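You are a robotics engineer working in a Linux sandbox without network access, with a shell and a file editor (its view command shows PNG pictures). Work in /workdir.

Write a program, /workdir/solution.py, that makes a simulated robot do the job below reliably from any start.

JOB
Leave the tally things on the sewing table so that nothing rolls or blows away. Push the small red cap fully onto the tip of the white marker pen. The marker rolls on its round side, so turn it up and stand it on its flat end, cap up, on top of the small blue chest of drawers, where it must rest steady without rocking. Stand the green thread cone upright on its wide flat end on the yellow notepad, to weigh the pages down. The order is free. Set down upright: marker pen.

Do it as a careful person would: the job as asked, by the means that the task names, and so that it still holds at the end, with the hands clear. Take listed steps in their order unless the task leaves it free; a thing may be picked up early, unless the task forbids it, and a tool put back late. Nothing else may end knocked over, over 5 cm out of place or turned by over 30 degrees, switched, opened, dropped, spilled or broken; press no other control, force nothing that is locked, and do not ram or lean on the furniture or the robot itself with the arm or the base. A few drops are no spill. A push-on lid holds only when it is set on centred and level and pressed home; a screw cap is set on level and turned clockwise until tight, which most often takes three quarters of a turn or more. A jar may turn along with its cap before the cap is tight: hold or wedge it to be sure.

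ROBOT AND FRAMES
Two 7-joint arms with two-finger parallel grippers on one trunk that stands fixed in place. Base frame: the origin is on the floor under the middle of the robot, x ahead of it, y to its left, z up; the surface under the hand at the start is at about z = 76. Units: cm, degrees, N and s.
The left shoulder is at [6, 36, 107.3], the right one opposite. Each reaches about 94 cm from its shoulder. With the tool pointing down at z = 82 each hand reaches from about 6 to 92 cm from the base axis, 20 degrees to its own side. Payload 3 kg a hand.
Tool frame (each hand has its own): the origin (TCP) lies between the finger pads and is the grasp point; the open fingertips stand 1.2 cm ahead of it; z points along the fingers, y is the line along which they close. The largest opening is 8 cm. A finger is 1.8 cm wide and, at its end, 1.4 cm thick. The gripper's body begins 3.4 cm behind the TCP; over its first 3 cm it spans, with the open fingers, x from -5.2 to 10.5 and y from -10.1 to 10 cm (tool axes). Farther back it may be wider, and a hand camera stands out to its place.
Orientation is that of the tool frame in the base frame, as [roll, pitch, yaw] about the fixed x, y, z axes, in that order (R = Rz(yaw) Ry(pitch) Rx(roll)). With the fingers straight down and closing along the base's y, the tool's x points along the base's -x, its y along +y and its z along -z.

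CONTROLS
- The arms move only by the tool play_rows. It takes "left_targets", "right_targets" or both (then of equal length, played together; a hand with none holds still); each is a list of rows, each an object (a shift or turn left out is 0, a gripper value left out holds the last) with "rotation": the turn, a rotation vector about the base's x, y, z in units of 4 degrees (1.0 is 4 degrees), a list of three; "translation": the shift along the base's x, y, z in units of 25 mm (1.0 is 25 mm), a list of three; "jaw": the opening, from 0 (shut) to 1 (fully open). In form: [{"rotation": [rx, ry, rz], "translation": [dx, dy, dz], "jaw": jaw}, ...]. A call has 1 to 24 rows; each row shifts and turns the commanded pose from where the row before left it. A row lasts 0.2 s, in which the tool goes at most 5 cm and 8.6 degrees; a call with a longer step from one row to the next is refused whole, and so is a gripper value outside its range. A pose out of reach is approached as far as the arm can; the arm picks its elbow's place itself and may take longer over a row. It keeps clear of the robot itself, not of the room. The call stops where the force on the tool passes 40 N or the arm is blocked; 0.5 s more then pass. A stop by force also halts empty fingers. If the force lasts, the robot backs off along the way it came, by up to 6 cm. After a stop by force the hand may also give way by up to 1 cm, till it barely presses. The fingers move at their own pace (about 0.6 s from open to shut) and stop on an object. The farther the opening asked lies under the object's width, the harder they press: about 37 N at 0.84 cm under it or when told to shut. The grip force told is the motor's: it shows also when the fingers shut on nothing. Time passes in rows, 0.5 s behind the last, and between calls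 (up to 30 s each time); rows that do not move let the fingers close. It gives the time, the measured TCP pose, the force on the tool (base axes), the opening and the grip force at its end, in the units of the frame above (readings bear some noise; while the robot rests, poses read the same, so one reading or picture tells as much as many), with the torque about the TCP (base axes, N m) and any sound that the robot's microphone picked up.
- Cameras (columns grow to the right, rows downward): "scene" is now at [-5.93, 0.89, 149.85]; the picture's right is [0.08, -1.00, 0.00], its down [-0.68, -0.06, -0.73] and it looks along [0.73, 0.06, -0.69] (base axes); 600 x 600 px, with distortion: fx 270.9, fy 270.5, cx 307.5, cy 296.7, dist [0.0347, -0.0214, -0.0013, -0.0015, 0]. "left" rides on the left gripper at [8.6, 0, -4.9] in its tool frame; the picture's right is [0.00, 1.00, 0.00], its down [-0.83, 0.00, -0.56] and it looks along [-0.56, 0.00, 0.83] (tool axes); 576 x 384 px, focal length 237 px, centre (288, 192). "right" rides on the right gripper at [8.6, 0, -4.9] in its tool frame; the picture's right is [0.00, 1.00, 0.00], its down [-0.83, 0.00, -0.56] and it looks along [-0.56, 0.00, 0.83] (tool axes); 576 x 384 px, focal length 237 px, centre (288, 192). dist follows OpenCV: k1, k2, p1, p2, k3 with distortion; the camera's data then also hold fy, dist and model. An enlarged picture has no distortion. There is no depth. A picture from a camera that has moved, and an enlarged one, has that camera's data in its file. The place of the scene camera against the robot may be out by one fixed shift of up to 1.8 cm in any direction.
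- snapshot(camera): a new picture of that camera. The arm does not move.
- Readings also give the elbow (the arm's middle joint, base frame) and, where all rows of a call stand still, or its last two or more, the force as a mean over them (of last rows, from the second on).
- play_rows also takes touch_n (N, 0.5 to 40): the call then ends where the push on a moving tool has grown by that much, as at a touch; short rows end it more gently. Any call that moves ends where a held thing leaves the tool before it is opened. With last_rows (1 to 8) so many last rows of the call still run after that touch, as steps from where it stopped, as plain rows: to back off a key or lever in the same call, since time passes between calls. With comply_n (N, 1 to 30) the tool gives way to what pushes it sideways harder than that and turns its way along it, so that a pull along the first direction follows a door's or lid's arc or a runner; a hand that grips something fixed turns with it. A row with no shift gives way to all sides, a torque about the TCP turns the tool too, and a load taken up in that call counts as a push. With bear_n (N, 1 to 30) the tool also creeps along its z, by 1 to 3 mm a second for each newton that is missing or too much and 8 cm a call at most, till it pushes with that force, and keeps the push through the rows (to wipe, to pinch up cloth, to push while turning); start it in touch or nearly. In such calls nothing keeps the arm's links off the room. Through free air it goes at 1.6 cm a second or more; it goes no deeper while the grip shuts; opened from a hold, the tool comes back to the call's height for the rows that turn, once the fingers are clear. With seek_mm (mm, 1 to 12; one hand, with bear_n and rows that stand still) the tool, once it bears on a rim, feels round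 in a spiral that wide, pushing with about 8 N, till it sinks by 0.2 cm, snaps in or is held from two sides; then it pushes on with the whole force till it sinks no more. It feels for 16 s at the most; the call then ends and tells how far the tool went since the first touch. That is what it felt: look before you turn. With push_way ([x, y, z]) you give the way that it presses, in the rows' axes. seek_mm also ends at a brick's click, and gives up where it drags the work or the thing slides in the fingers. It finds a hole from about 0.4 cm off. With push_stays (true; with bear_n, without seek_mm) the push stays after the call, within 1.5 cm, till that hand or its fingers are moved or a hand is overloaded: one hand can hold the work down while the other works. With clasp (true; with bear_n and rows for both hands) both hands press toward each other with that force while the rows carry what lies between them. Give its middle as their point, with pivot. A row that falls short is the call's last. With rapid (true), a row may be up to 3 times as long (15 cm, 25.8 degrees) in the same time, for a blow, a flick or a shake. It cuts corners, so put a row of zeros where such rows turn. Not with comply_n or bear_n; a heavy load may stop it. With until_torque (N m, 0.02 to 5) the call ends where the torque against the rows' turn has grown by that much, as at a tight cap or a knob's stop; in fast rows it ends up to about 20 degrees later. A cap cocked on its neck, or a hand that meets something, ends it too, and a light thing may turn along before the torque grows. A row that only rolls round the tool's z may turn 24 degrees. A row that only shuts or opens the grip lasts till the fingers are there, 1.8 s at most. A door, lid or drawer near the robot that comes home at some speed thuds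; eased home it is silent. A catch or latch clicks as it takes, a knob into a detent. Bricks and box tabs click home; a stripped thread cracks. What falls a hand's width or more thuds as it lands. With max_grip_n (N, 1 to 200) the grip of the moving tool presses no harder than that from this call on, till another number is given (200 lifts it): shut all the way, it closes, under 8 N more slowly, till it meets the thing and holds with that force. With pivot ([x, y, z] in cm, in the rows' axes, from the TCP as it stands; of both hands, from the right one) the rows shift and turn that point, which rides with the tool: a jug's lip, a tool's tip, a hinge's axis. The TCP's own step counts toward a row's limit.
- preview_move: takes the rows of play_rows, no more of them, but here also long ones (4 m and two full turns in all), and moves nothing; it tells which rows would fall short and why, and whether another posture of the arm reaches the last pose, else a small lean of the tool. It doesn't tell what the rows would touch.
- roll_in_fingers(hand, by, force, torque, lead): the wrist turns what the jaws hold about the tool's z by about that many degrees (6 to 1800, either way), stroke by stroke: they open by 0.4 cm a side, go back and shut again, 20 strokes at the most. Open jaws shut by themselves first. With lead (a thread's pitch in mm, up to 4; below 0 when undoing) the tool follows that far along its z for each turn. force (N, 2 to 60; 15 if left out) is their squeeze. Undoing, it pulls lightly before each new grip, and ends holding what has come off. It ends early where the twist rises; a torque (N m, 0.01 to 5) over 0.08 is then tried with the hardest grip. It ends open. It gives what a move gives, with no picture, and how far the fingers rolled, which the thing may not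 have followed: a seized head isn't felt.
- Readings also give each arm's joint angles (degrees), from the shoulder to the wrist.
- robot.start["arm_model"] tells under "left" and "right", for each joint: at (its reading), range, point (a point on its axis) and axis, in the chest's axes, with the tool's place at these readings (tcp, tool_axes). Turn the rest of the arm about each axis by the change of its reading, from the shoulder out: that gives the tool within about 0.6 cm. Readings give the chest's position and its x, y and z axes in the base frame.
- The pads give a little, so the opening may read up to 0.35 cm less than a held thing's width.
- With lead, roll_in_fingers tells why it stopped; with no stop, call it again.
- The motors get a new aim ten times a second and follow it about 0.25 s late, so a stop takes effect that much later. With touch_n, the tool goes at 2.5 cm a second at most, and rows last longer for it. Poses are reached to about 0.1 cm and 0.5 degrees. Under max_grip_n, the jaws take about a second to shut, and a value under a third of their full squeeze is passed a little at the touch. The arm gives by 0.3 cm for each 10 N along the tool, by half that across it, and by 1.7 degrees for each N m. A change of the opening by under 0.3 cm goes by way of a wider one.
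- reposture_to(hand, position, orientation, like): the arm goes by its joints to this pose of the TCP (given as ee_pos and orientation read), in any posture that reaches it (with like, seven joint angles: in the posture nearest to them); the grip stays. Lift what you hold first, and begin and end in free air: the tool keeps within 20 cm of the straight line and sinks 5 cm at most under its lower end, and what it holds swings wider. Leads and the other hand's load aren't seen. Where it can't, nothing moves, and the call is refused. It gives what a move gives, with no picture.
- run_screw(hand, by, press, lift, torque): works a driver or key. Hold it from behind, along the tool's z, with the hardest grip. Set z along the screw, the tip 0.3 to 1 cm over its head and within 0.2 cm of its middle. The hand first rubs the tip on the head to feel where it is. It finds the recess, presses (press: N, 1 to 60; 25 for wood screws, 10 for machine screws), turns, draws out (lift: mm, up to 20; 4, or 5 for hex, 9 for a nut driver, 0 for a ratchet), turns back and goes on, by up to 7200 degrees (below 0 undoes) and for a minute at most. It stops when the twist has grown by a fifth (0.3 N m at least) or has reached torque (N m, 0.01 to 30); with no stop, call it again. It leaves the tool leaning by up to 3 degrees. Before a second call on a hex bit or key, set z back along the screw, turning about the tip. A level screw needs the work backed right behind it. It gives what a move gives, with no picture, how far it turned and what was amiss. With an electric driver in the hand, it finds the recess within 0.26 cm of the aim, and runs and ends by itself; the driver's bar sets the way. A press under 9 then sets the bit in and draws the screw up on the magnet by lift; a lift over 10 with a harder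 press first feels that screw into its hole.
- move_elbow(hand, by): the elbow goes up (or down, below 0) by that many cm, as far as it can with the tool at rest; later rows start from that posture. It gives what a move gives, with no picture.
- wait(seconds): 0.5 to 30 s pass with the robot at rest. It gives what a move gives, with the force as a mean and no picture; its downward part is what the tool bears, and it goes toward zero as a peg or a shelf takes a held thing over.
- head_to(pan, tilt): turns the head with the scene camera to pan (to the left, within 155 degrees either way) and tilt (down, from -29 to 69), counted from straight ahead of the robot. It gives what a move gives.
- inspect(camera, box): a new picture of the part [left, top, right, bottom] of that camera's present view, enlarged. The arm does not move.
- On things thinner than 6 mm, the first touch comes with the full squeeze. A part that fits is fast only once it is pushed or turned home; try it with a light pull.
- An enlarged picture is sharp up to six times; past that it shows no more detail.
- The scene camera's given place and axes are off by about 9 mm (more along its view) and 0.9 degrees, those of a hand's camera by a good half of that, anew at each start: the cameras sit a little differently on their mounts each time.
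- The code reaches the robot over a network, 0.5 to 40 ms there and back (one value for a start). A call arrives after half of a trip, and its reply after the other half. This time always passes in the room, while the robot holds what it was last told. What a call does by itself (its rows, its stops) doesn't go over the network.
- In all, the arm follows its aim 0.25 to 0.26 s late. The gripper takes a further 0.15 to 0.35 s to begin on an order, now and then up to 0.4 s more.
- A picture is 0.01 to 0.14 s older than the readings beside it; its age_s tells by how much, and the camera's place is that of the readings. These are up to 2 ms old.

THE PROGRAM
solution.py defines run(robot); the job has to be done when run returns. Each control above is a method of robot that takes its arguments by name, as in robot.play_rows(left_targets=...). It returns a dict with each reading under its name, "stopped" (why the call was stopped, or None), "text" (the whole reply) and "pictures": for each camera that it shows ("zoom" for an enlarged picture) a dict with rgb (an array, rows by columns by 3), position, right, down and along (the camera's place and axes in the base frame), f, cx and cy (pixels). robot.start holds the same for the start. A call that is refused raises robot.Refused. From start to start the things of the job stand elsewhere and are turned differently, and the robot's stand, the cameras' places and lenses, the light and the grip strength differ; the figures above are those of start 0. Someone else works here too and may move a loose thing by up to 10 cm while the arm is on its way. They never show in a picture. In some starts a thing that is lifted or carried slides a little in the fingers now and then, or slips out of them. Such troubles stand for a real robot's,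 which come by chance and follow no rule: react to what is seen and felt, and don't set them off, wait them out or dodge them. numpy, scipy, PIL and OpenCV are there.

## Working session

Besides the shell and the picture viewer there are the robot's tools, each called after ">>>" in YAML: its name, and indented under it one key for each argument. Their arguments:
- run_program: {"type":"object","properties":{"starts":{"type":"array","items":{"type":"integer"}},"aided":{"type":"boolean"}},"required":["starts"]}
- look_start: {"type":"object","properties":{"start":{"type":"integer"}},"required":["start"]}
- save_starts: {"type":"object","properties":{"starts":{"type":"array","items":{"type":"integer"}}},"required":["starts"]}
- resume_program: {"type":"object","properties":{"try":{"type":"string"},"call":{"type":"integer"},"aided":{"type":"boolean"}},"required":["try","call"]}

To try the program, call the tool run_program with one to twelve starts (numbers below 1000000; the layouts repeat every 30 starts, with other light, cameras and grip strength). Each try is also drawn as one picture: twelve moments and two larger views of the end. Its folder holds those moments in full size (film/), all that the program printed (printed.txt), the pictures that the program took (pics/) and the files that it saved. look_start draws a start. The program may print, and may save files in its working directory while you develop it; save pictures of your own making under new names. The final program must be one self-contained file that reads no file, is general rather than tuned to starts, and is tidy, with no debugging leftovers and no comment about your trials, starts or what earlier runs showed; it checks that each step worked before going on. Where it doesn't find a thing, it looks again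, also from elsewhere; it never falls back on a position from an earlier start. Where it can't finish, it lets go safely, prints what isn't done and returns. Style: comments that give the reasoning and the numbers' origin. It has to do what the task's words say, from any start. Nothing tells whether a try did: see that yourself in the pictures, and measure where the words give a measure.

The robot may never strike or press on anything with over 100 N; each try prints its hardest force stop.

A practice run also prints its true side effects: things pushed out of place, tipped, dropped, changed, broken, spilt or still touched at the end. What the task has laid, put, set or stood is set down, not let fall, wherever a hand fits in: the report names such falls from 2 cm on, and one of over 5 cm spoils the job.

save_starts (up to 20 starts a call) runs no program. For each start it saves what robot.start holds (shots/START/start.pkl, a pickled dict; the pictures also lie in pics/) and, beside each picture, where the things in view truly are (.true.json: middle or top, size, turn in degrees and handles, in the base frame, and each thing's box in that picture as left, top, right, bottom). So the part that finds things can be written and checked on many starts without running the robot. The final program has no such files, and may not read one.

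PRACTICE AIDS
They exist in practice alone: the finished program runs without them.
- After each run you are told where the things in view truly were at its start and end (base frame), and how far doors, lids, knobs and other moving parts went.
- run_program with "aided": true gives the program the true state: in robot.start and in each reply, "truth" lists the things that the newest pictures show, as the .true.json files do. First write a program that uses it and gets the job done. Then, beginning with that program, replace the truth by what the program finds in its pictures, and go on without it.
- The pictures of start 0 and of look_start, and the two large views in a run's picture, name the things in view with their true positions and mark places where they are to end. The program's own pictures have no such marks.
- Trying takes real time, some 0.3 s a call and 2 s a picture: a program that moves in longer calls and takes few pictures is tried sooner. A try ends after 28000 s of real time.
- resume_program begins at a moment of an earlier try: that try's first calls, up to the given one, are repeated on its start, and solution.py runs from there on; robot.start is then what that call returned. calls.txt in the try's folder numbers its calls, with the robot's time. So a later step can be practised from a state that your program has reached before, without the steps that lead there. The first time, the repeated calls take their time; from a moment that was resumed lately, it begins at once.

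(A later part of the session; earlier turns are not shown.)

>>> run_program:
  starts: [1000,1001,1002,1003,1004,1005,1006,1007,1008,1009,1010,1011]

```text
start 1000: the program ran to its end; ended at 227 s after 146 calls; force stops 0; side effects: none; picture: runs/036_start1000/film.png
truly, at the start (base frame, cm): marker pen middle [66.9, 30.9, 76.9], turned 124.0 degrees; small parts chest middle [83.9, 12.3, 82.1], turned 8.0 degrees; green thread cone middle [60.7, -22.1, 82.0], turned 121.0 degrees; tally pad middle [91.4, -25.0, 76.4], turned -81.0 degrees; marker cap middle [63.0, 19.8, 78.3], turned 180.0 degrees; red thread cone middle [78.5, -4.0, 89.0], turned 180.0 degrees
truly, at the end (base frame, cm): marker pen middle [84.1, 12.2, 94.3], turned -47.0 degrees; small parts chest middle [83.9, 12.3, 82.1], turned 8.0 degrees; green thread cone middle [86.9, -24.4, 82.8], turned 82.0 degrees; tally pad middle [91.4, -25.0, 76.4], turned -81.0 degrees; red thread cone middle [78.5, -4.0, 89.0], turned 180.0 degrees; marker cap middle [84.2, 12.1, 99.3], turned -126.0 degrees
truly, parts that move: handwheel turns from 0 (shut) to 360 (open) degrees: 0 at the start, 0 to 0 on the way, 0 at the end; upper parts drawer slides from 0 (shut) to 110 (open) mm: 0 at the start, 0 to 0 on the way, 0 at the end; lower parts drawer slides from 0 (shut) to 110 (open) mm: 0 at the start, 0 to 0 on the way, 0 at the end; reverse lever turns from 0 (shut) to 25 (open) degrees: -0 at the start, -0 to -0 on the way, -0 at the end; stitch length dial turns from -105 (shut) to 105 (open) degrees: -15 at the start, -15 to -15 on the way, -15 at the end; bobbin winder latch turns from -35 (shut) to 10 (open) degrees: -35 at the start, -35 to -35 on the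 way, -35 at the end; needle lamp switch turns from -40 (shut) to 40 (open) degrees: -40 at the start, -40 to -40 on the way, -40 at the end; speed dial turns from -90 (shut) to 90 (open) degrees: 0 at the start, 0 to 0 on the way, 0 at the end
Setback: the green cone slid to the fingertips.
Setback: the green cone does not show in the fingers as it should.
Done.

start 1001: the program ran to its end; ended at 237 s after 151 calls; force stops 0; side effects: none; picture: runs/036_start1001/film.png
truly, at the start (base frame, cm): marker pen middle [61.9, 35.9, 76.9], turned 124.0 degrees; small parts chest middle [74.0, 19.0, 82.1], turned 180.0 degrees; green thread cone middle [55.8, -31.6, 82.0], turned -108.0 degrees; tally pad middle [86.9, -19.5, 76.4], turned -79.0 degrees; marker cap middle [58.0, 24.8, 78.3], turned 180.0 degrees; upper parts drawer middle [73.3, 19.0, 83.7], slid to 0.0 (shut 0.0, open 11.0); red thread cone middle [73.5, 1.0, 89.0], turned 180.0 degrees; handwheel middle [88.3, 24.5, 96.2], turned to 0.0 degrees (shut 0.0, open 360.0); lower parts drawer middle [73.3, 19.0, 77.9], slid to 0.0 (shut 0.0, open 11.0); bobbin winder latch middle [93.3, 21.9, 102.0], turned to -35.0 degrees (shut -35.0, open 10.0); bobbin winder spindle middle [96.5, 22.4, 101.4], turned to 0.0 degrees (shut 0.0, open 360.0); stitch length dial middle [96.5, 30.6, 92.8], turned to -15.0 degrees (shut -105.0, open 105.0)
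truly, at the end (base frame, cm): marker pen middle [74.1, 19.1, 94.3], turned -94.0 degrees; small parts chest middle [74.0, 19.0, 82.1], turned 180.0 degrees; green thread cone middle [85.3, -20.0, 82.8], turned -163.0 degrees; tally pad middle [86.9, -19.5, 76.4], turned -79.0 degrees; marker cap middle [74.2, 18.9, 99.3], turned -143.0 degrees; upper parts drawer middle [73.3, 19.0, 83.7], slid to 0.0 (shut 0.0, open 11.0); handwheel middle [88.3, 24.5, 96.2], turned to 0.0 degrees (shut 0.0, open 360.0); red thread cone middle [73.5, 1.0, 89.0], turned 180.0 degrees; bobbin winder latch middle [93.3, 21.9, 102.0], turned to -35.0 degrees (shut -35.0, open 10.0); lower parts drawer middle [73.3, 19.0, 77.9], slid to 0.0 (shut 0.0, open 11.0); bobbin winder spindle middle [96.5, 22.4, 101.4], turned to 0.0 degrees (shut 0.0, open 360.0); stitch length dial middle [96.5, 30.6, 92.8], turned to -15.0 degrees (shut -105.0, open 105.0)
truly, parts that move: upper parts drawer slides from 0 (shut) to 110 (open) mm: 0 at the start, 0 to 0 on the way, 0 at the end; handwheel turns from 0 (shut) to 360 (open) degrees: 0 at the start, 0 to 0 on the way, 0 at the end; lower parts drawer slides from 0 (shut) to 110 (open) mm: 0 at the start, 0 to 0 on the way, 0 at the end; bobbin winder latch turns from -35 (shut) to 10 (open) degrees: -35 at the start, -35 to -35 on the way, -35 at the end; bobbin winder spindle turns from 0 (shut) to 360 (open) degrees: 0 at the start, 0 to 0 on the way, 0 at the end; stitch length dial turns from -105 (shut) to 105 (open) degrees: -15 at the start, -15 to -15 on the way, -15 at the end; reverse lever turns from 0 (shut) to 25 (open) degrees: -0 at the start, -0 to -0 on the way, -0 at the end; power switch turns from -40 (shut) to 40 (open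) degrees: 40 at the start, 40 to 40 on the way, 40 at the end
Done.

start 1002: the program ran to its end; ended at 221 s after 140 calls; force stops 0; side effects: none; picture: runs/036_start1002/film.png
truly, at the start (base frame, cm): marker pen middle [61.9, 35.9, 76.9], turned 124.0 degrees; small parts chest middle [80.6, 34.7, 82.1], turned 1.0 degrees; green thread cone middle [57.7, -20.4, 82.0], turned 144.0 degrees; tally pad middle [76.0, -22.6, 76.4], turned -4.0 degrees; red thread cone middle [73.5, 1.0, 89.0], turned 180.0 degrees; marker cap middle [58.0, 24.8, 78.3], turned 180.0 degrees; handwheel middle [88.3, 24.5, 96.2], turned to 0.0 degrees (shut 0.0, open 360.0)
truly, at the end (base frame, cm): marker pen middle [80.4, 34.6, 94.3], turned 79.0 degrees; small parts chest middle [80.6, 34.7, 82.1], turned 1.0 degrees; green thread cone middle [75.7, -23.7, 82.8], turned 84.0 degrees; tally pad middle [76.0, -22.6, 76.4], turned -4.0 degrees; red thread cone middle [73.5, 1.0, 89.0], turned 180.0 degrees; marker cap middle [80.2, 34.6, 99.3], turned 110.0 degrees
truly, parts that move: handwheel turns from 0 (shut) to 360 (open) degrees: 0 at the start, 0 to 0 on the way, 0 at the end; reverse lever turns from 0 (shut) to 25 (open) degrees: -0 at the start, -0 to -0 on the way, -0 at the end; stitch length dial turns from -105 (shut) to 105 (open) degrees: -15 at the start, -15 to -15 on the way, -15 at the end; bobbin winder latch turns from -35 (shut) to 10 (open) degrees: -35 at the start, -35 to -35 on the way, -35 at the end; bobbin winder spindle turns from 0 (shut) to 360 (open) degrees: 0 at the start, 0 to 0 on the way, 0 at the end; needle lamp switch turns from -40 (shut) to 40 (open) degrees: -40 at the start, -40 to -40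 on the way, -40 at the end; power switch turns from -40 (shut) to 40 (open) degrees: 40 at the start, 40 to 40 on the way, 40 at the end; upper parts drawer slides from 0 (shut) to 110 (open) mm: 0 at the start, 0 to 0 on the way, 0 at the end
Setback: the marker pen has been moved.
Done.

start 1003: the program ran to its end; ended at 193 s after 129 calls; force stops 0; side effects: none; picture: runs/036_start1003/film.png
truly, at the start (base frame, cm): marker pen middle [61.8, 30.9, 76.9], turned 124.0 degrees; small parts chest middle [76.8, 14.5, 82.1], turned 175.0 degrees; green thread cone middle [56.8, -30.4, 82.0], turned 118.0 degrees; tally pad middle [81.9, -23.2, 76.4], turned 7.0 degrees; marker cap middle [58.0, 19.8, 78.3], turned -180.0 degrees; red thread cone middle [73.5, -4.0, 89.0], turned -180.0 degrees; upper parts drawer middle [76.1, 14.6, 83.7], slid to 0.0 (shut 0.0, open 11.0); lower parts drawer middle [76.1, 14.6, 77.9], slid to 0.0 (shut 0.0, open 11.0); handwheel middle [88.3, 19.5, 96.2], turned to 0.0 degrees (shut 0.0, open 360.0)
truly, at the end (base frame, cm): marker pen middle [76.2, 14.9, 94.3], turned -92.0 degrees; small parts chest middle [76.8, 14.5, 82.1], turned 175.0 degrees; green thread cone middle [82.4, -24.2, 82.8], turned 73.0 degrees; tally pad middle [81.9, -23.2, 76.4], turned 7.0 degrees; marker cap middle [76.3, 14.8, 99.3], turned -129.0 degrees; red thread cone middle [73.5, -4.0, 89.0], turned -180.0 degrees; upper parts drawer middle [76.1, 14.6, 83.7], slid to 0.0 (shut 0.0, open 11.0); handwheel middle [88.3, 19.5, 96.2], turned to 0.0 degrees (shut 0.0, open 360.0); lower parts drawer middle [76.1, 14.6, 77.9], slid to 0.0 (shut 0.0, open 11.0)
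truly, parts that move: upper parts drawer slides from 0 (shut) to 110 (open) mm: 0 at the start, 0 to 0 on the way, 0 at the end; lower parts drawer slides from 0 (shut) to 110 (open) mm: 0 at the start, 0 to 0 on the way, 0 at the end; handwheel turns from 0 (shut) to 360 (open) degrees: 0 at the start, 0 to 0 on the way, 0 at the end; reverse lever turns from 0 (shut) to 25 (open) degrees: -0 at the start, -0 to -0 on the way, -0 at the end; stitch length dial turns from -105 (shut) to 105 (open) degrees: -15 at the start, -15 to -15 on the way, -15 at the end; power switch turns from -40 (shut) to 40 (open) degrees: 40 at the start, 40 to 40 on the way, 40 at the end; bobbin winder latch turns from -35 (shut) to 10 (open) degrees: -35 at the start, -35 to -35 on the way, -35 at the end
Done.

start 1004: the program ran to its end; ended at 234 s after 144 calls; force stops 0; side effects: none; picture: runs/036_start1004/film.png
truly, at the start (base frame, cm): marker pen middle [18.3, 69.1, 76.9], turned 169.0 degrees; small parts chest middle [38.7, 61.9, 82.1], turned -128.0 degrees; green thread cone middle [58.3, 23.3, 82.0], turned -122.0 degrees; tally pad middle [76.5, 42.9, 76.4], turned -21.0 degrees; marker cap middle [23.5, 58.6, 78.3], turned -135.0 degrees; handwheel middle [45.1, 79.7, 96.2], turned to 0.0 degrees (shut 0.0, open 360.0); upper parts drawer middle [38.2, 61.3, 83.7], slid to 0.0 (shut 0.0, open 11.0); power switch middle [23.8, 87.2, 68.2], turned to 40.0 degrees (shut -40.0, open 40.0); stitch length dial middle [46.6, 89.9, 92.8], turned to -15.0 degrees (shut -105.0, open 105.0)
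truly, at the end (base frame, cm): marker pen middle [38.5, 61.7, 94.3], turned -73.0 degrees; small parts chest middle [38.7, 61.9, 82.1], turned -128.0 degrees; green thread cone middle [76.1, 42.2, 82.8], turned -63.0 degrees; tally pad middle [76.5, 42.9, 76.4], turned -21.0 degrees
truly, parts that move: handwheel turns from 0 (shut) to 360 (open) degrees: 0 at the start, 0 to 0 on the way, 0 at the end; upper parts drawer slides from 0 (shut) to 110 (open) mm: 0 at the start, 0 to 0 on the way, 0 at the end; power switch turns from -40 (shut) to 40 (open) degrees: 40 at the start, 40 to 40 on the way, 40 at the end; stitch length dial turns from -105 (shut) to 105 (open) degrees: -15 at the start, -15 to -15 on the way, -15 at the end; lower parts drawer slides from 0 (shut) to 110 (open) mm: 0 at the start, 0 to 0 on the way, 0 at the end; reverse lever turns from 0 (shut) to 25 (open) degrees: -0 at the start, -0 to -0 on the way, -0 at the end
Done.

start 1005: the program ran to its end; ended at 519 s after 319 calls; force stops 0; side effects: none; picture: runs/036_start1005/film.png
truly, at the start (base frame, cm): marker pen middle [66.9, 35.9, 76.9], turned 124.0 degrees; small parts chest middle [86.1, 26.6, 82.1], turned -106.0 degrees; green thread cone middle [62.0, -15.0, 82.0], turned 180.0 degrees; tally pad middle [81.4, -15.7, 76.4], turned 162.0 degrees; marker cap middle [63.0, 24.8, 78.3], turned 180.0 degrees; red thread cone middle [78.5, 1.0, 89.0], turned 180.0 degrees; upper parts drawer middle [85.9, 25.9, 83.7], slid to 0.0 (shut 0.0, open 11.0); lower parts drawer middle [85.9, 25.9, 77.9], slid to 0.0 (shut 0.0, open 11.0); handwheel middle [93.3, 24.5, 96.2], turned to 0.0 degrees (shut 0.0, open 360.0)
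truly, at the end (base frame, cm): marker pen middle [65.2, 35.8, 82.1], turned -43.0 degrees; small parts chest middle [86.1, 26.6, 82.1], turned -106.0 degrees; green thread cone middle [81.2, -15.1, 82.8], turned 139.0 degrees; tally pad middle [81.4, -15.7, 76.4], turned 162.0 degrees; red thread cone middle [78.5, 1.0, 89.0], turned 180.0 degrees; upper parts drawer middle [85.9, 25.9, 83.7], slid to 0.0 (shut 0.0, open 11.0); marker cap middle [70.8, 5.1, 76.9], turned -125.0 degrees; handwheel middle [93.3, 24.5, 96.2], turned to 0.0 degrees (shut 0.0, open 360.0)
truly, parts that move: upper parts drawer slides from 0 (shut) to 110 (open) mm: 0 at the start, 0 to 0 on the way, 0 at the end; lower parts drawer slides from 0 (shut) to 110 (open) mm: 0 at the start, 0 to 0 on the way, 0 at the end; handwheel turns from 0 (shut) to 360 (open) degrees: 0 at the start, 0 to 0 on the way, 0 at the end; bobbin winder latch turns from -35 (shut) to 10 (open) degrees: -35 at the start, -35 to -35 on the way, -35 at the end; reverse lever turns from 0 (shut) to 25 (open) degrees: -0 at the start, -0 to -0 on the way, -0 at the end; stitch length dial turns from -105 (shut) to 105 (open) degrees: -15 at the start, -15 to -15 on the way, -15 at the end; power switch turns from -40 (shut) to 40 (open) degrees: 40 at the start, 40 to 40 on the way, 40 at the end
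Setback: the cap is no longer in the fingers.
Setback: no hand can take the cap where it has to go.
Setback: no hand can take the cap where it has to go.
Setback: no hand can take the cap where it has to go.
Setback: no hand can take the cap where it has to go.
Setback: no hand can take the cap where it has to go.
Setback: no hand can take the cap where it has to go.
Setback: no hand can take the cap where it has to go.
Setback: no hand can take the cap where it has to go.
Not done: the marker does not stand capped on the chest.

start 1006: the program ran to its end; ended at 195 s after 130 calls; force stops 0; side effects: none; picture: runs/036_start1006/film.png
truly, at the start (base frame, cm): marker pen middle [66.9, 30.9, 76.9], turned 124.0 degrees; small parts chest middle [87.2, 23.1, 82.1], turned 168.0 degrees; green thread cone middle [63.6, -31.5, 82.0], turned -135.0 degrees; tally pad middle [84.1, -18.6, 76.4], turned 13.0 degrees; marker cap middle [63.0, 19.8, 78.3], turned 180.0 degrees; red thread cone middle [78.5, -4.0, 89.0], turned 180.0 degrees; handwheel middle [93.3, 19.5, 96.2], turned to 0.0 degrees (shut 0.0, open 360.0); upper parts drawer middle [86.5, 23.2, 83.7], slid to 0.0 (shut 0.0, open 11.0)
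truly, at the end (base frame, cm): marker pen middle [86.7, 23.1, 94.3], turned 165.0 degrees; small parts chest middle [87.2, 23.1, 82.1], turned 168.0 degrees; green thread cone middle [84.5, -19.8, 82.8], turned -180.0 degrees; tally pad middle [84.1, -18.6, 76.4], turned 13.0 degrees; red thread cone middle [78.5, -4.0, 89.0], turned 180.0 degrees; marker cap middle [86.6, 23.0, 99.3], turned 108.0 degrees
truly, parts that move: handwheel turns from 0 (shut) to 360 (open) degrees: 0 at the start, 0 to 0 on the way, 0 at the end; upper parts drawer slides from 0 (shut) to 110 (open) mm: 0 at the start, 0 to 0 on the way, 0 at the end; lower parts drawer slides from 0 (shut) to 110 (open) mm: 0 at the start, 0 to 0 on the way, 0 at the end; reverse lever turns from 0 (shut) to 25 (open) degrees: -0 at the start, -0 to -0 on the way, -0 at the end; stitch length dial turns from -105 (shut) to 105 (open) degrees: -15 at the start, -15 to -15 on the way, -15 at the end; power switch turns from -40 (shut) to 40 (open) degrees: 40 at the start, 40 to 40 on the way, 40 at the end; bobbin winder latch turns from -35 (shut) to 10 (open) degrees: -35 at the start, -35 to -35 on the way, -35 at the end
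Done.

start 1007: the program ran to its end; ended at 202 s after 126 calls; force stops 0; side effects: none; picture: runs/036_start1007/film.png
truly, at the start (base frame, cm): marker pen middle [61.9, 30.9, 76.9], turned 124.0 degrees; small parts chest middle [76.6, 11.4, 82.1], turned -14.0 degrees; green thread cone middle [70.6, -32.1, 82.0], turned 46.0 degrees; tally pad middle [92.9, -29.4, 76.4], turned -93.0 degrees; red thread cone middle [73.5, -4.0, 89.0], turned 180.0 degrees; marker cap middle [58.0, 19.8, 78.3], turned 180.0 degrees; handwheel middle [88.3, 19.5, 96.2], turned to 0.0 degrees (shut 0.0, open 360.0); bobbin winder latch middle [93.3, 16.9, 102.0], turned to -35.0 degrees (shut -35.0, open 10.0)
truly, at the end (base frame, cm): marker pen middle [76.9, 11.3, 94.3], turned -87.0 degrees; small parts chest middle [76.6, 11.4, 82.1], turned -14.0 degrees; green thread cone middle [91.6, -29.3, 82.8], turned 1.0 degrees; tally pad middle [92.9, -29.4, 76.4], turned -93.0 degrees; marker cap middle [77.0, 11.2, 99.3], turned -143.0 degrees; red thread cone middle [73.5, -4.0, 89.0], turned 180.0 degrees; handwheel middle [88.3, 19.5, 96.2], turned to 0.0 degrees (shut 0.0, open 360.0); bobbin winder latch middle [93.3, 16.9, 102.0], turned to -35.0 degrees (shut -35.0, open 10.0); speed dial middle [93.9, 23.5, 103.7], turned to 0.0 degrees (shut -90.0, open 90.0)
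truly, parts that move: handwheel turns from 0 (shut) to 360 (open) degrees: 0 at the start, 0 to 0 on the way, 0 at the end; bobbin winder latch turns from -35 (shut) to 10 (open) degrees: -35 at the start, -35 to -35 on the way, -35 at the end; lower parts drawer slides from 0 (shut) to 110 (open) mm: 0 at the start, 0 to 0 on the way, 0 at the end; upper parts drawer slides from 0 (shut) to 110 (open) mm: 0 at the start, 0 to 0 on the way, 0 at the end; reverse lever turns from 0 (shut) to 25 (open) degrees: -0 at the start, -0 to -0 on the way, -0 at the end; stitch length dial turns from -105 (shut) to 105 (open) degrees: -15 at the start, -15 to -15 on the way, -15 at the end; power switch turns from -40 (shut) to 40 (open) degrees: 40 at the start, 40 to 40 on the way, 40 at the end; needle lamp switch turns from -40 (shut) to 40 (open) degrees: -40 at the start, -40 to -40 on the way, -40 at the end
Done.

start 1008: the program ran to its end; ended at 189 s after 125 calls; force stops 0; side effects: none; picture: runs/036_start1008/film.png
truly, at the start (base frame, cm): marker pen middle [61.9, 30.9, 76.9], turned 124.0 degrees; small parts chest middle [81.8, 18.2, 82.1], turned -87.0 degrees; green thread cone middle [59.0, -28.0, 82.0], turned 91.0 degrees; tally pad middle [79.0, -21.3, 76.4], turned 1.0 degrees; marker cap middle [58.0, 19.8, 78.3], turned 180.0 degrees; red thread cone middle [73.5, -4.0, 89.0], turned 180.0 degrees; handwheel middle [88.3, 19.5, 96.2], turned to 0.0 degrees (shut 0.0, open 360.0); upper parts drawer middle [81.8, 17.4, 83.7], slid to 0.0 (shut 0.0, open 11.0); lower parts drawer middle [81.8, 17.4, 77.9], slid to 0.0 (shut 0.0, open 11.0); bobbin winder latch middle [93.3, 16.9, 102.0], turned to -35.0 degrees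 (shut -35.0, open 10.0); stitch length dial middle [96.5, 25.6, 92.8], turned to -15.0 degrees (shut -105.0, open 105.0)
truly, at the end (base frame, cm): marker pen middle [82.2, 17.2, 94.3], turned 133.0 degrees; small parts chest middle [81.8, 18.2, 82.1], turned -87.0 degrees; green thread cone middle [78.4, -22.3, 82.8], turned 49.0 degrees; tally pad middle [79.0, -21.3, 76.4], turned 1.0 degrees; marker cap middle [82.0, 17.2, 99.3], turned 107.0 degrees; red thread cone middle [73.5, -4.0, 89.0], turned 180.0 degrees; handwheel middle [88.3, 19.5, 96.2], turned to 0.0 degrees (shut 0.0, open 360.0); upper parts drawer middle [81.8, 17.4, 83.7], slid to 0.0 (shut 0.0, open 11.0); bobbin winder latch middle [93.3, 16.9, 102.0], turned to -35.0 degrees (shut -35.0, open 10.0); lower parts drawer middle [81.8, 17.4, 77.9], slid to 0.0 (shut 0.0, open 11.0)
truly, parts that move: handwheel turns from 0 (shut) to 360 (open) degrees: 0 at the start, 0 to 0 on the way, 0 at the end; upper parts drawer slides from 0 (shut) to 110 (open) mm: 0 at the start, 0 to 0 on the way, 0 at the end; lower parts drawer slides from 0 (shut) to 110 (open) mm: 0 at the start, 0 to 0 on the way, 0 at the end; bobbin winder latch turns from -35 (shut) to 10 (open) degrees: -35 at the start, -35 to -35 on the way, -35 at the end; stitch length dial turns from -105 (shut) to 105 (open) degrees: -15 at the start, -15 to -15 on the way, -15 at the end; reverse lever turns from 0 (shut) to 25 (open) degrees: -0 at the start, -0 to -0 on the way, -0 at the end
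Done.

start 1009: the program ran to its end; ended at 201 s after 127 calls; force stops 0; side effects: none; picture: runs/036_start1009/film.png
truly, at the start (base frame, cm): marker pen middle [61.8, 25.9, 76.9], turned 124.0 degrees; small parts chest middle [71.9, 7.6, 82.1], turned -105.0 degrees; green thread cone middle [56.6, -20.9, 82.0], turned -180.0 degrees; tally pad middle [78.5, -31.8, 76.4], turned -160.0 degrees; handwheel middle [88.3, 14.5, 96.2], turned to 0.0 degrees (shut 0.0, open 360.0); speed dial middle [93.9, 18.6, 103.7], turned to 0.0 degrees (shut -90.0, open 90.0); red thread cone middle [73.5, -9.0, 89.0], turned -180.0 degrees; bobbin winder latch middle [93.3, 11.9, 102.0], turned to -35.0 degrees (shut -35.0, open 10.0); upper parts drawer middle [71.7, 6.9, 83.7], slid to 0.0 (shut 0.0, open 11.0); bobbin winder spindle middle [96.5, 12.4, 101.4], turned to 0.0 degrees (shut 0.0, open 360.0); marker cap middle [58.0, 14.8, 78.3], turned -180.0 degrees; stitch length dial middle [96.5, 20.7, 92.8], turned to -15.0 degrees (shut -105.0, open 105.0); lower parts drawer middle [71.7, 6.9, 77.9], slid to 0.0 (shut 0.0, open 11.0); reverse lever middle [96.2, 21.1, 86.8], turned to -0.0 degrees (shut 0.0, open 25.0)
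truly, at the end (base frame, cm): marker pen middle [72.4, 7.8, 94.3], turned -121.0 degrees; small parts chest middle [71.9, 7.6, 82.1], turned -105.0 degrees; green thread cone middle [78.1, -30.8, 82.8], turned 135.0 degrees; tally pad middle [78.5, -31.8, 76.4], turned -160.0 degrees; marker cap middle [72.4, 7.6, 99.3], turned -174.0 degrees; handwheel middle [88.3, 14.5, 96.2], turned to 0.0 degrees (shut 0.0, open 360.0); speed dial middle [93.9, 18.6, 103.7], turned to 0.0 degrees (shut -90.0, open 90.0); bobbin winder latch middle [93.3, 11.9, 102.0], turned to -35.0 degrees (shut -35.0, open 10.0); red thread cone middle [73.5, -9.0, 89.0], turned -180.0 degrees; bobbin winder spindle middle [96.5, 12.4, 101.4], turned to 0.0 degrees (shut 0.0, open 360.0); upper parts drawer middle [71.7, 6.9, 83.7], slid to 0.0 (shut 0.0, open 11.0); stitch length dial middle [96.5, 20.7, 92.8], turned to -15.0 degrees (shut -105.0, open 105.0); lower parts drawer middle [71.7, 6.9, 77.9], slid to 0.0 (shut 0.0, open 11.0); reverse lever middle [96.2, 21.1, 86.8], turned to -0.0 degrees (shut 0.0, open 25.0)
truly, parts that move: handwheel turns from 0 (shut) to 360 (open) degrees: 0 at the start, 0 to 0 on the way, 0 at the end; speed dial turns from -90 (shut) to 90 (open) degrees: 0 at the start, 0 to 0 on the way, 0 at the end; bobbin winder latch turns from -35 (shut) to 10 (open) degrees: -35 at the start, -35 to -35 on the way, -35 at the end; upper parts drawer slides from 0 (shut) to 110 (open) mm: 0 at the start, 0 to 0 on the way, 0 at the end; bobbin winder spindle turns from 0 (shut) to 360 (open) degrees: 0 at the start, 0 to 0 on the way, 0 at the end; stitch length dial turns from -105 (shut) to 105 (open) degrees: -15 at the start, -15 to -15 on the way,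 -15 at the end; lower parts drawer slides from 0 (shut) to 110 (open) mm: 0 at the start, 0 to 0 on the way, 0 at the end; reverse lever turns from 0 (shut) to 25 (open) degrees: -0 at the start, -0 to -0 on the way, -0 at the end
Done.

start 1010: the program ran to its end; ended at 207 s after 137 calls; force stops 0; side effects: none; picture: runs/036_start1010/film.png
truly, at the start (base frame, cm): marker pen middle [61.8, 35.9, 76.9], turned 124.0 degrees; small parts chest middle [79.1, 14.9, 82.1], turned 84.0 degrees; green thread cone middle [56.1, -12.8, 82.0], turned -30.0 degrees; tally pad middle [92.0, -22.2, 76.4], turned -85.0 degrees; red thread cone middle [73.5, 1.0, 89.0], turned -180.0 degrees; marker cap middle [58.0, 24.8, 78.3], turned -180.0 degrees; handwheel middle [88.3, 24.5, 96.2], turned to 0.0 degrees (shut 0.0, open 360.0); upper parts drawer middle [79.2, 15.6, 83.7], slid to 0.0 (shut 0.0, open 11.0); lower parts drawer middle [79.2, 15.6, 77.9], slid to 0.0 (shut 0.0, open 11.0); stitch length dial middle [96.5, 30.7, 92.8], turned to -15.0 degrees (shut -105.0, open 105.0); reverse lever middle [96.2, 31.1, 86.8], turned to -0.0 degrees (shut 0.0, open 25.0)
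truly, at the end (base frame, cm): marker pen middle [78.8, 15.2, 94.3], turned -49.0 degrees; small parts chest middle [79.1, 14.9, 82.1], turned 84.0 degrees; green thread cone middle [91.1, -21.9, 82.8], turned -105.0 degrees; tally pad middle [92.0, -22.2, 76.4], turned -85.0 degrees; marker cap middle [79.0, 15.2, 99.3], turned -105.0 degrees; red thread cone middle [73.5, 1.0, 89.0], turned -180.0 degrees; handwheel middle [88.3, 24.5, 96.2], turned to 0.0 degrees (shut 0.0, open 360.0); upper parts drawer middle [79.2, 15.6, 83.7], slid to 0.0 (shut 0.0, open 11.0); bobbin winder latch middle [93.3, 21.9, 102.0], turned to -35.0 degrees (shut -35.0, open 10.0); lower parts drawer middle [79.2, 15.6, 77.9], slid to 0.0 (shut 0.0, open 11.0); stitch length dial middle [96.5, 30.7, 92.8], turned to -15.0 degrees (shut -105.0, open 105.0); reverse lever middle [96.2, 31.1, 86.8], turned to -0.0 degrees (shut 0.0, open 25.0)
truly, parts that move: handwheel turns from 0 (shut) to 360 (open) degrees: 0 at the start, 0 to 0 on the way, 0 at the end; upper parts drawer slides from 0 (shut) to 110 (open) mm: 0 at the start, 0 to 0 on the way, 0 at the end; lower parts drawer slides from 0 (shut) to 110 (open) mm: 0 at the start, 0 to 0 on the way, 0 at the end; stitch length dial turns from -105 (shut) to 105 (open) degrees: -15 at the start, -15 to -15 on the way, -15 at the end; reverse lever turns from 0 (shut) to 25 (open) degrees: -0 at the start, -0 to -0 on the way, -0 at the end; bobbin winder latch turns from -35 (shut) to 10 (open) degrees: -35 at the start, -35 to -35 on the way, -35 at the end; needle lamp switch turns from -40 (shut) to 40 (open) degrees: -40 at the start, -40 to -40 on the way, -40 at the end; speed dial turns from -90 (shut) to 90 (open) degrees: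 0 at the start, 0 to 0 on the way, 0 at the end
Done.

start 1011: the program ran to its end; ended at 238 s after 142 calls; force stops 0; side effects: none; picture: runs/036_start1011/film.png
truly, at the start (base frame, cm): marker pen middle [61.9, 30.9, 76.9], turned 124.0 degrees; small parts chest middle [79.3, 12.4, 82.1], turned 120.0 degrees; green thread cone middle [59.4, -34.6, 82.0], turned -171.0 degrees; tally pad middle [81.4, -25.8, 76.4], turned -86.0 degrees; marker cap middle [58.0, 19.8, 78.3], turned 180.0 degrees; handwheel middle [88.3, 19.5, 96.2], turned to 0.0 degrees (shut 0.0, open 360.0); red thread cone middle [73.5, -4.0, 89.0], turned 180.0 degrees; upper parts drawer middle [78.9, 13.0, 83.7], slid to 0.0 (shut 0.0, open 11.0); bobbin winder latch middle [93.3, 16.9, 102.0], turned to -35.0 degrees (shut -35.0, open 10.0); lower parts drawer middle [78.9, 13.0, 77.9], slid to 0.0 (shut 0.0, open 11.0)
truly, at the end (base frame, cm): marker pen middle [79.3, 12.4, 94.3], turned -59.0 degrees; small parts chest middle [79.3, 12.4, 82.1], turned 120.0 degrees; green thread cone middle [80.0, -26.6, 82.8], turned 144.0 degrees; tally pad middle [81.4, -25.8, 76.4], turned -86.0 degrees; marker cap middle [79.5, 12.3, 99.3], turned -113.0 degrees; handwheel middle [88.3, 19.5, 96.2], turned to 0.0 degrees (shut 0.0, open 360.0); red thread cone middle [73.5, -4.0, 89.0], turned 180.0 degrees; upper parts drawer middle [78.9, 13.0, 83.7], slid to 0.0 (shut 0.0, open 11.0); speed dial middle [93.9, 23.5, 103.7], turned to 0.0 degrees (shut -90.0, open 90.0); bobbin winder latch middle [93.3, 16.9, 102.0], turned to -35.0 degrees (shut -35.0, open 10.0); bobbin winder spindle middle [96.5, 17.4, 101.4], turned to 0.0 degrees (shut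 0.0, open 360.0); lower parts drawer middle [78.9, 13.0, 77.9], slid to 0.0 (shut 0.0, open 11.0)
truly, parts that move: handwheel turns from 0 (shut) to 360 (open) degrees: 0 at the start, 0 to 0 on the way, 0 at the end; upper parts drawer slides from 0 (shut) to 110 (open) mm: 0 at the start, 0 to 0 on the way, 0 at the end; bobbin winder latch turns from -35 (shut) to 10 (open) degrees: -35 at the start, -35 to -35 on the way, -35 at the end; lower parts drawer slides from 0 (shut) to 110 (open) mm: 0 at the start, 0 to 0 on the way, 0 at the end; bobbin winder spindle turns from 0 (shut) to 360 (open) degrees: 0 at the start, 0 to 0 on the way, 0 at the end; reverse lever turns from 0 (shut) to 25 (open) degrees: -0 at the start, -0 to -0 on the way, -0 at the end; stitch length dial turns from -105 (shut) to 105 (open) degrees: -15 at the start, -15 to -15 on the way, -15 at the end; power switch turns from -40 (shut) to 40 (open) degrees: 40 at the start, 40 to 40 on the way, 40 at the end
Done.
```

```bash
cd /workdir && ls runs | tail -20 && ls runs/036_start1005 && cat runs/036_start1005/printed.txt && wc -l solution.py src/*.py
```

```text
035_start135
035_start93
035_start94
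035_start95
035_start96
035_start97
035_start98
035_start99
036_start1000
036_start1001
036_start1002
036_start1003
036_start1004
036_start1005
036_start1006
036_start1007
036_start1008
036_start1009
036_start1010
036_start1011
calls.txt
film
film.png
pics
printed.txt
solution.py
Setback: the cap is no longer in the fingers.
Setback: no hand can take the cap where it has to go.
Setback: no hand can take the cap where it has to go.
Setback: no hand can take the cap where it has to go.
Setback: no hand can take the cap where it has to go.
Setback: no hand can take the cap where it has to go.
Setback: no hand can take the cap where it has to go.
Setback: no hand can take the cap where it has to go.
Setback: no hand can take the cap where it has to go.
Not done: the marker does not stand capped on the chest.
  1653 solution.py
   200 src/a_head.py
   422 src/b_see.py
   327 src/c_move.py
   704 src/d_job.py
    17 src/x_drop.py
    14 src/x_edge.py
     8 src/x_hand.py
    27 src/x_lay.py
    34 src/x_lay2.py
    78 src/z_dev.py
  3484 total
```

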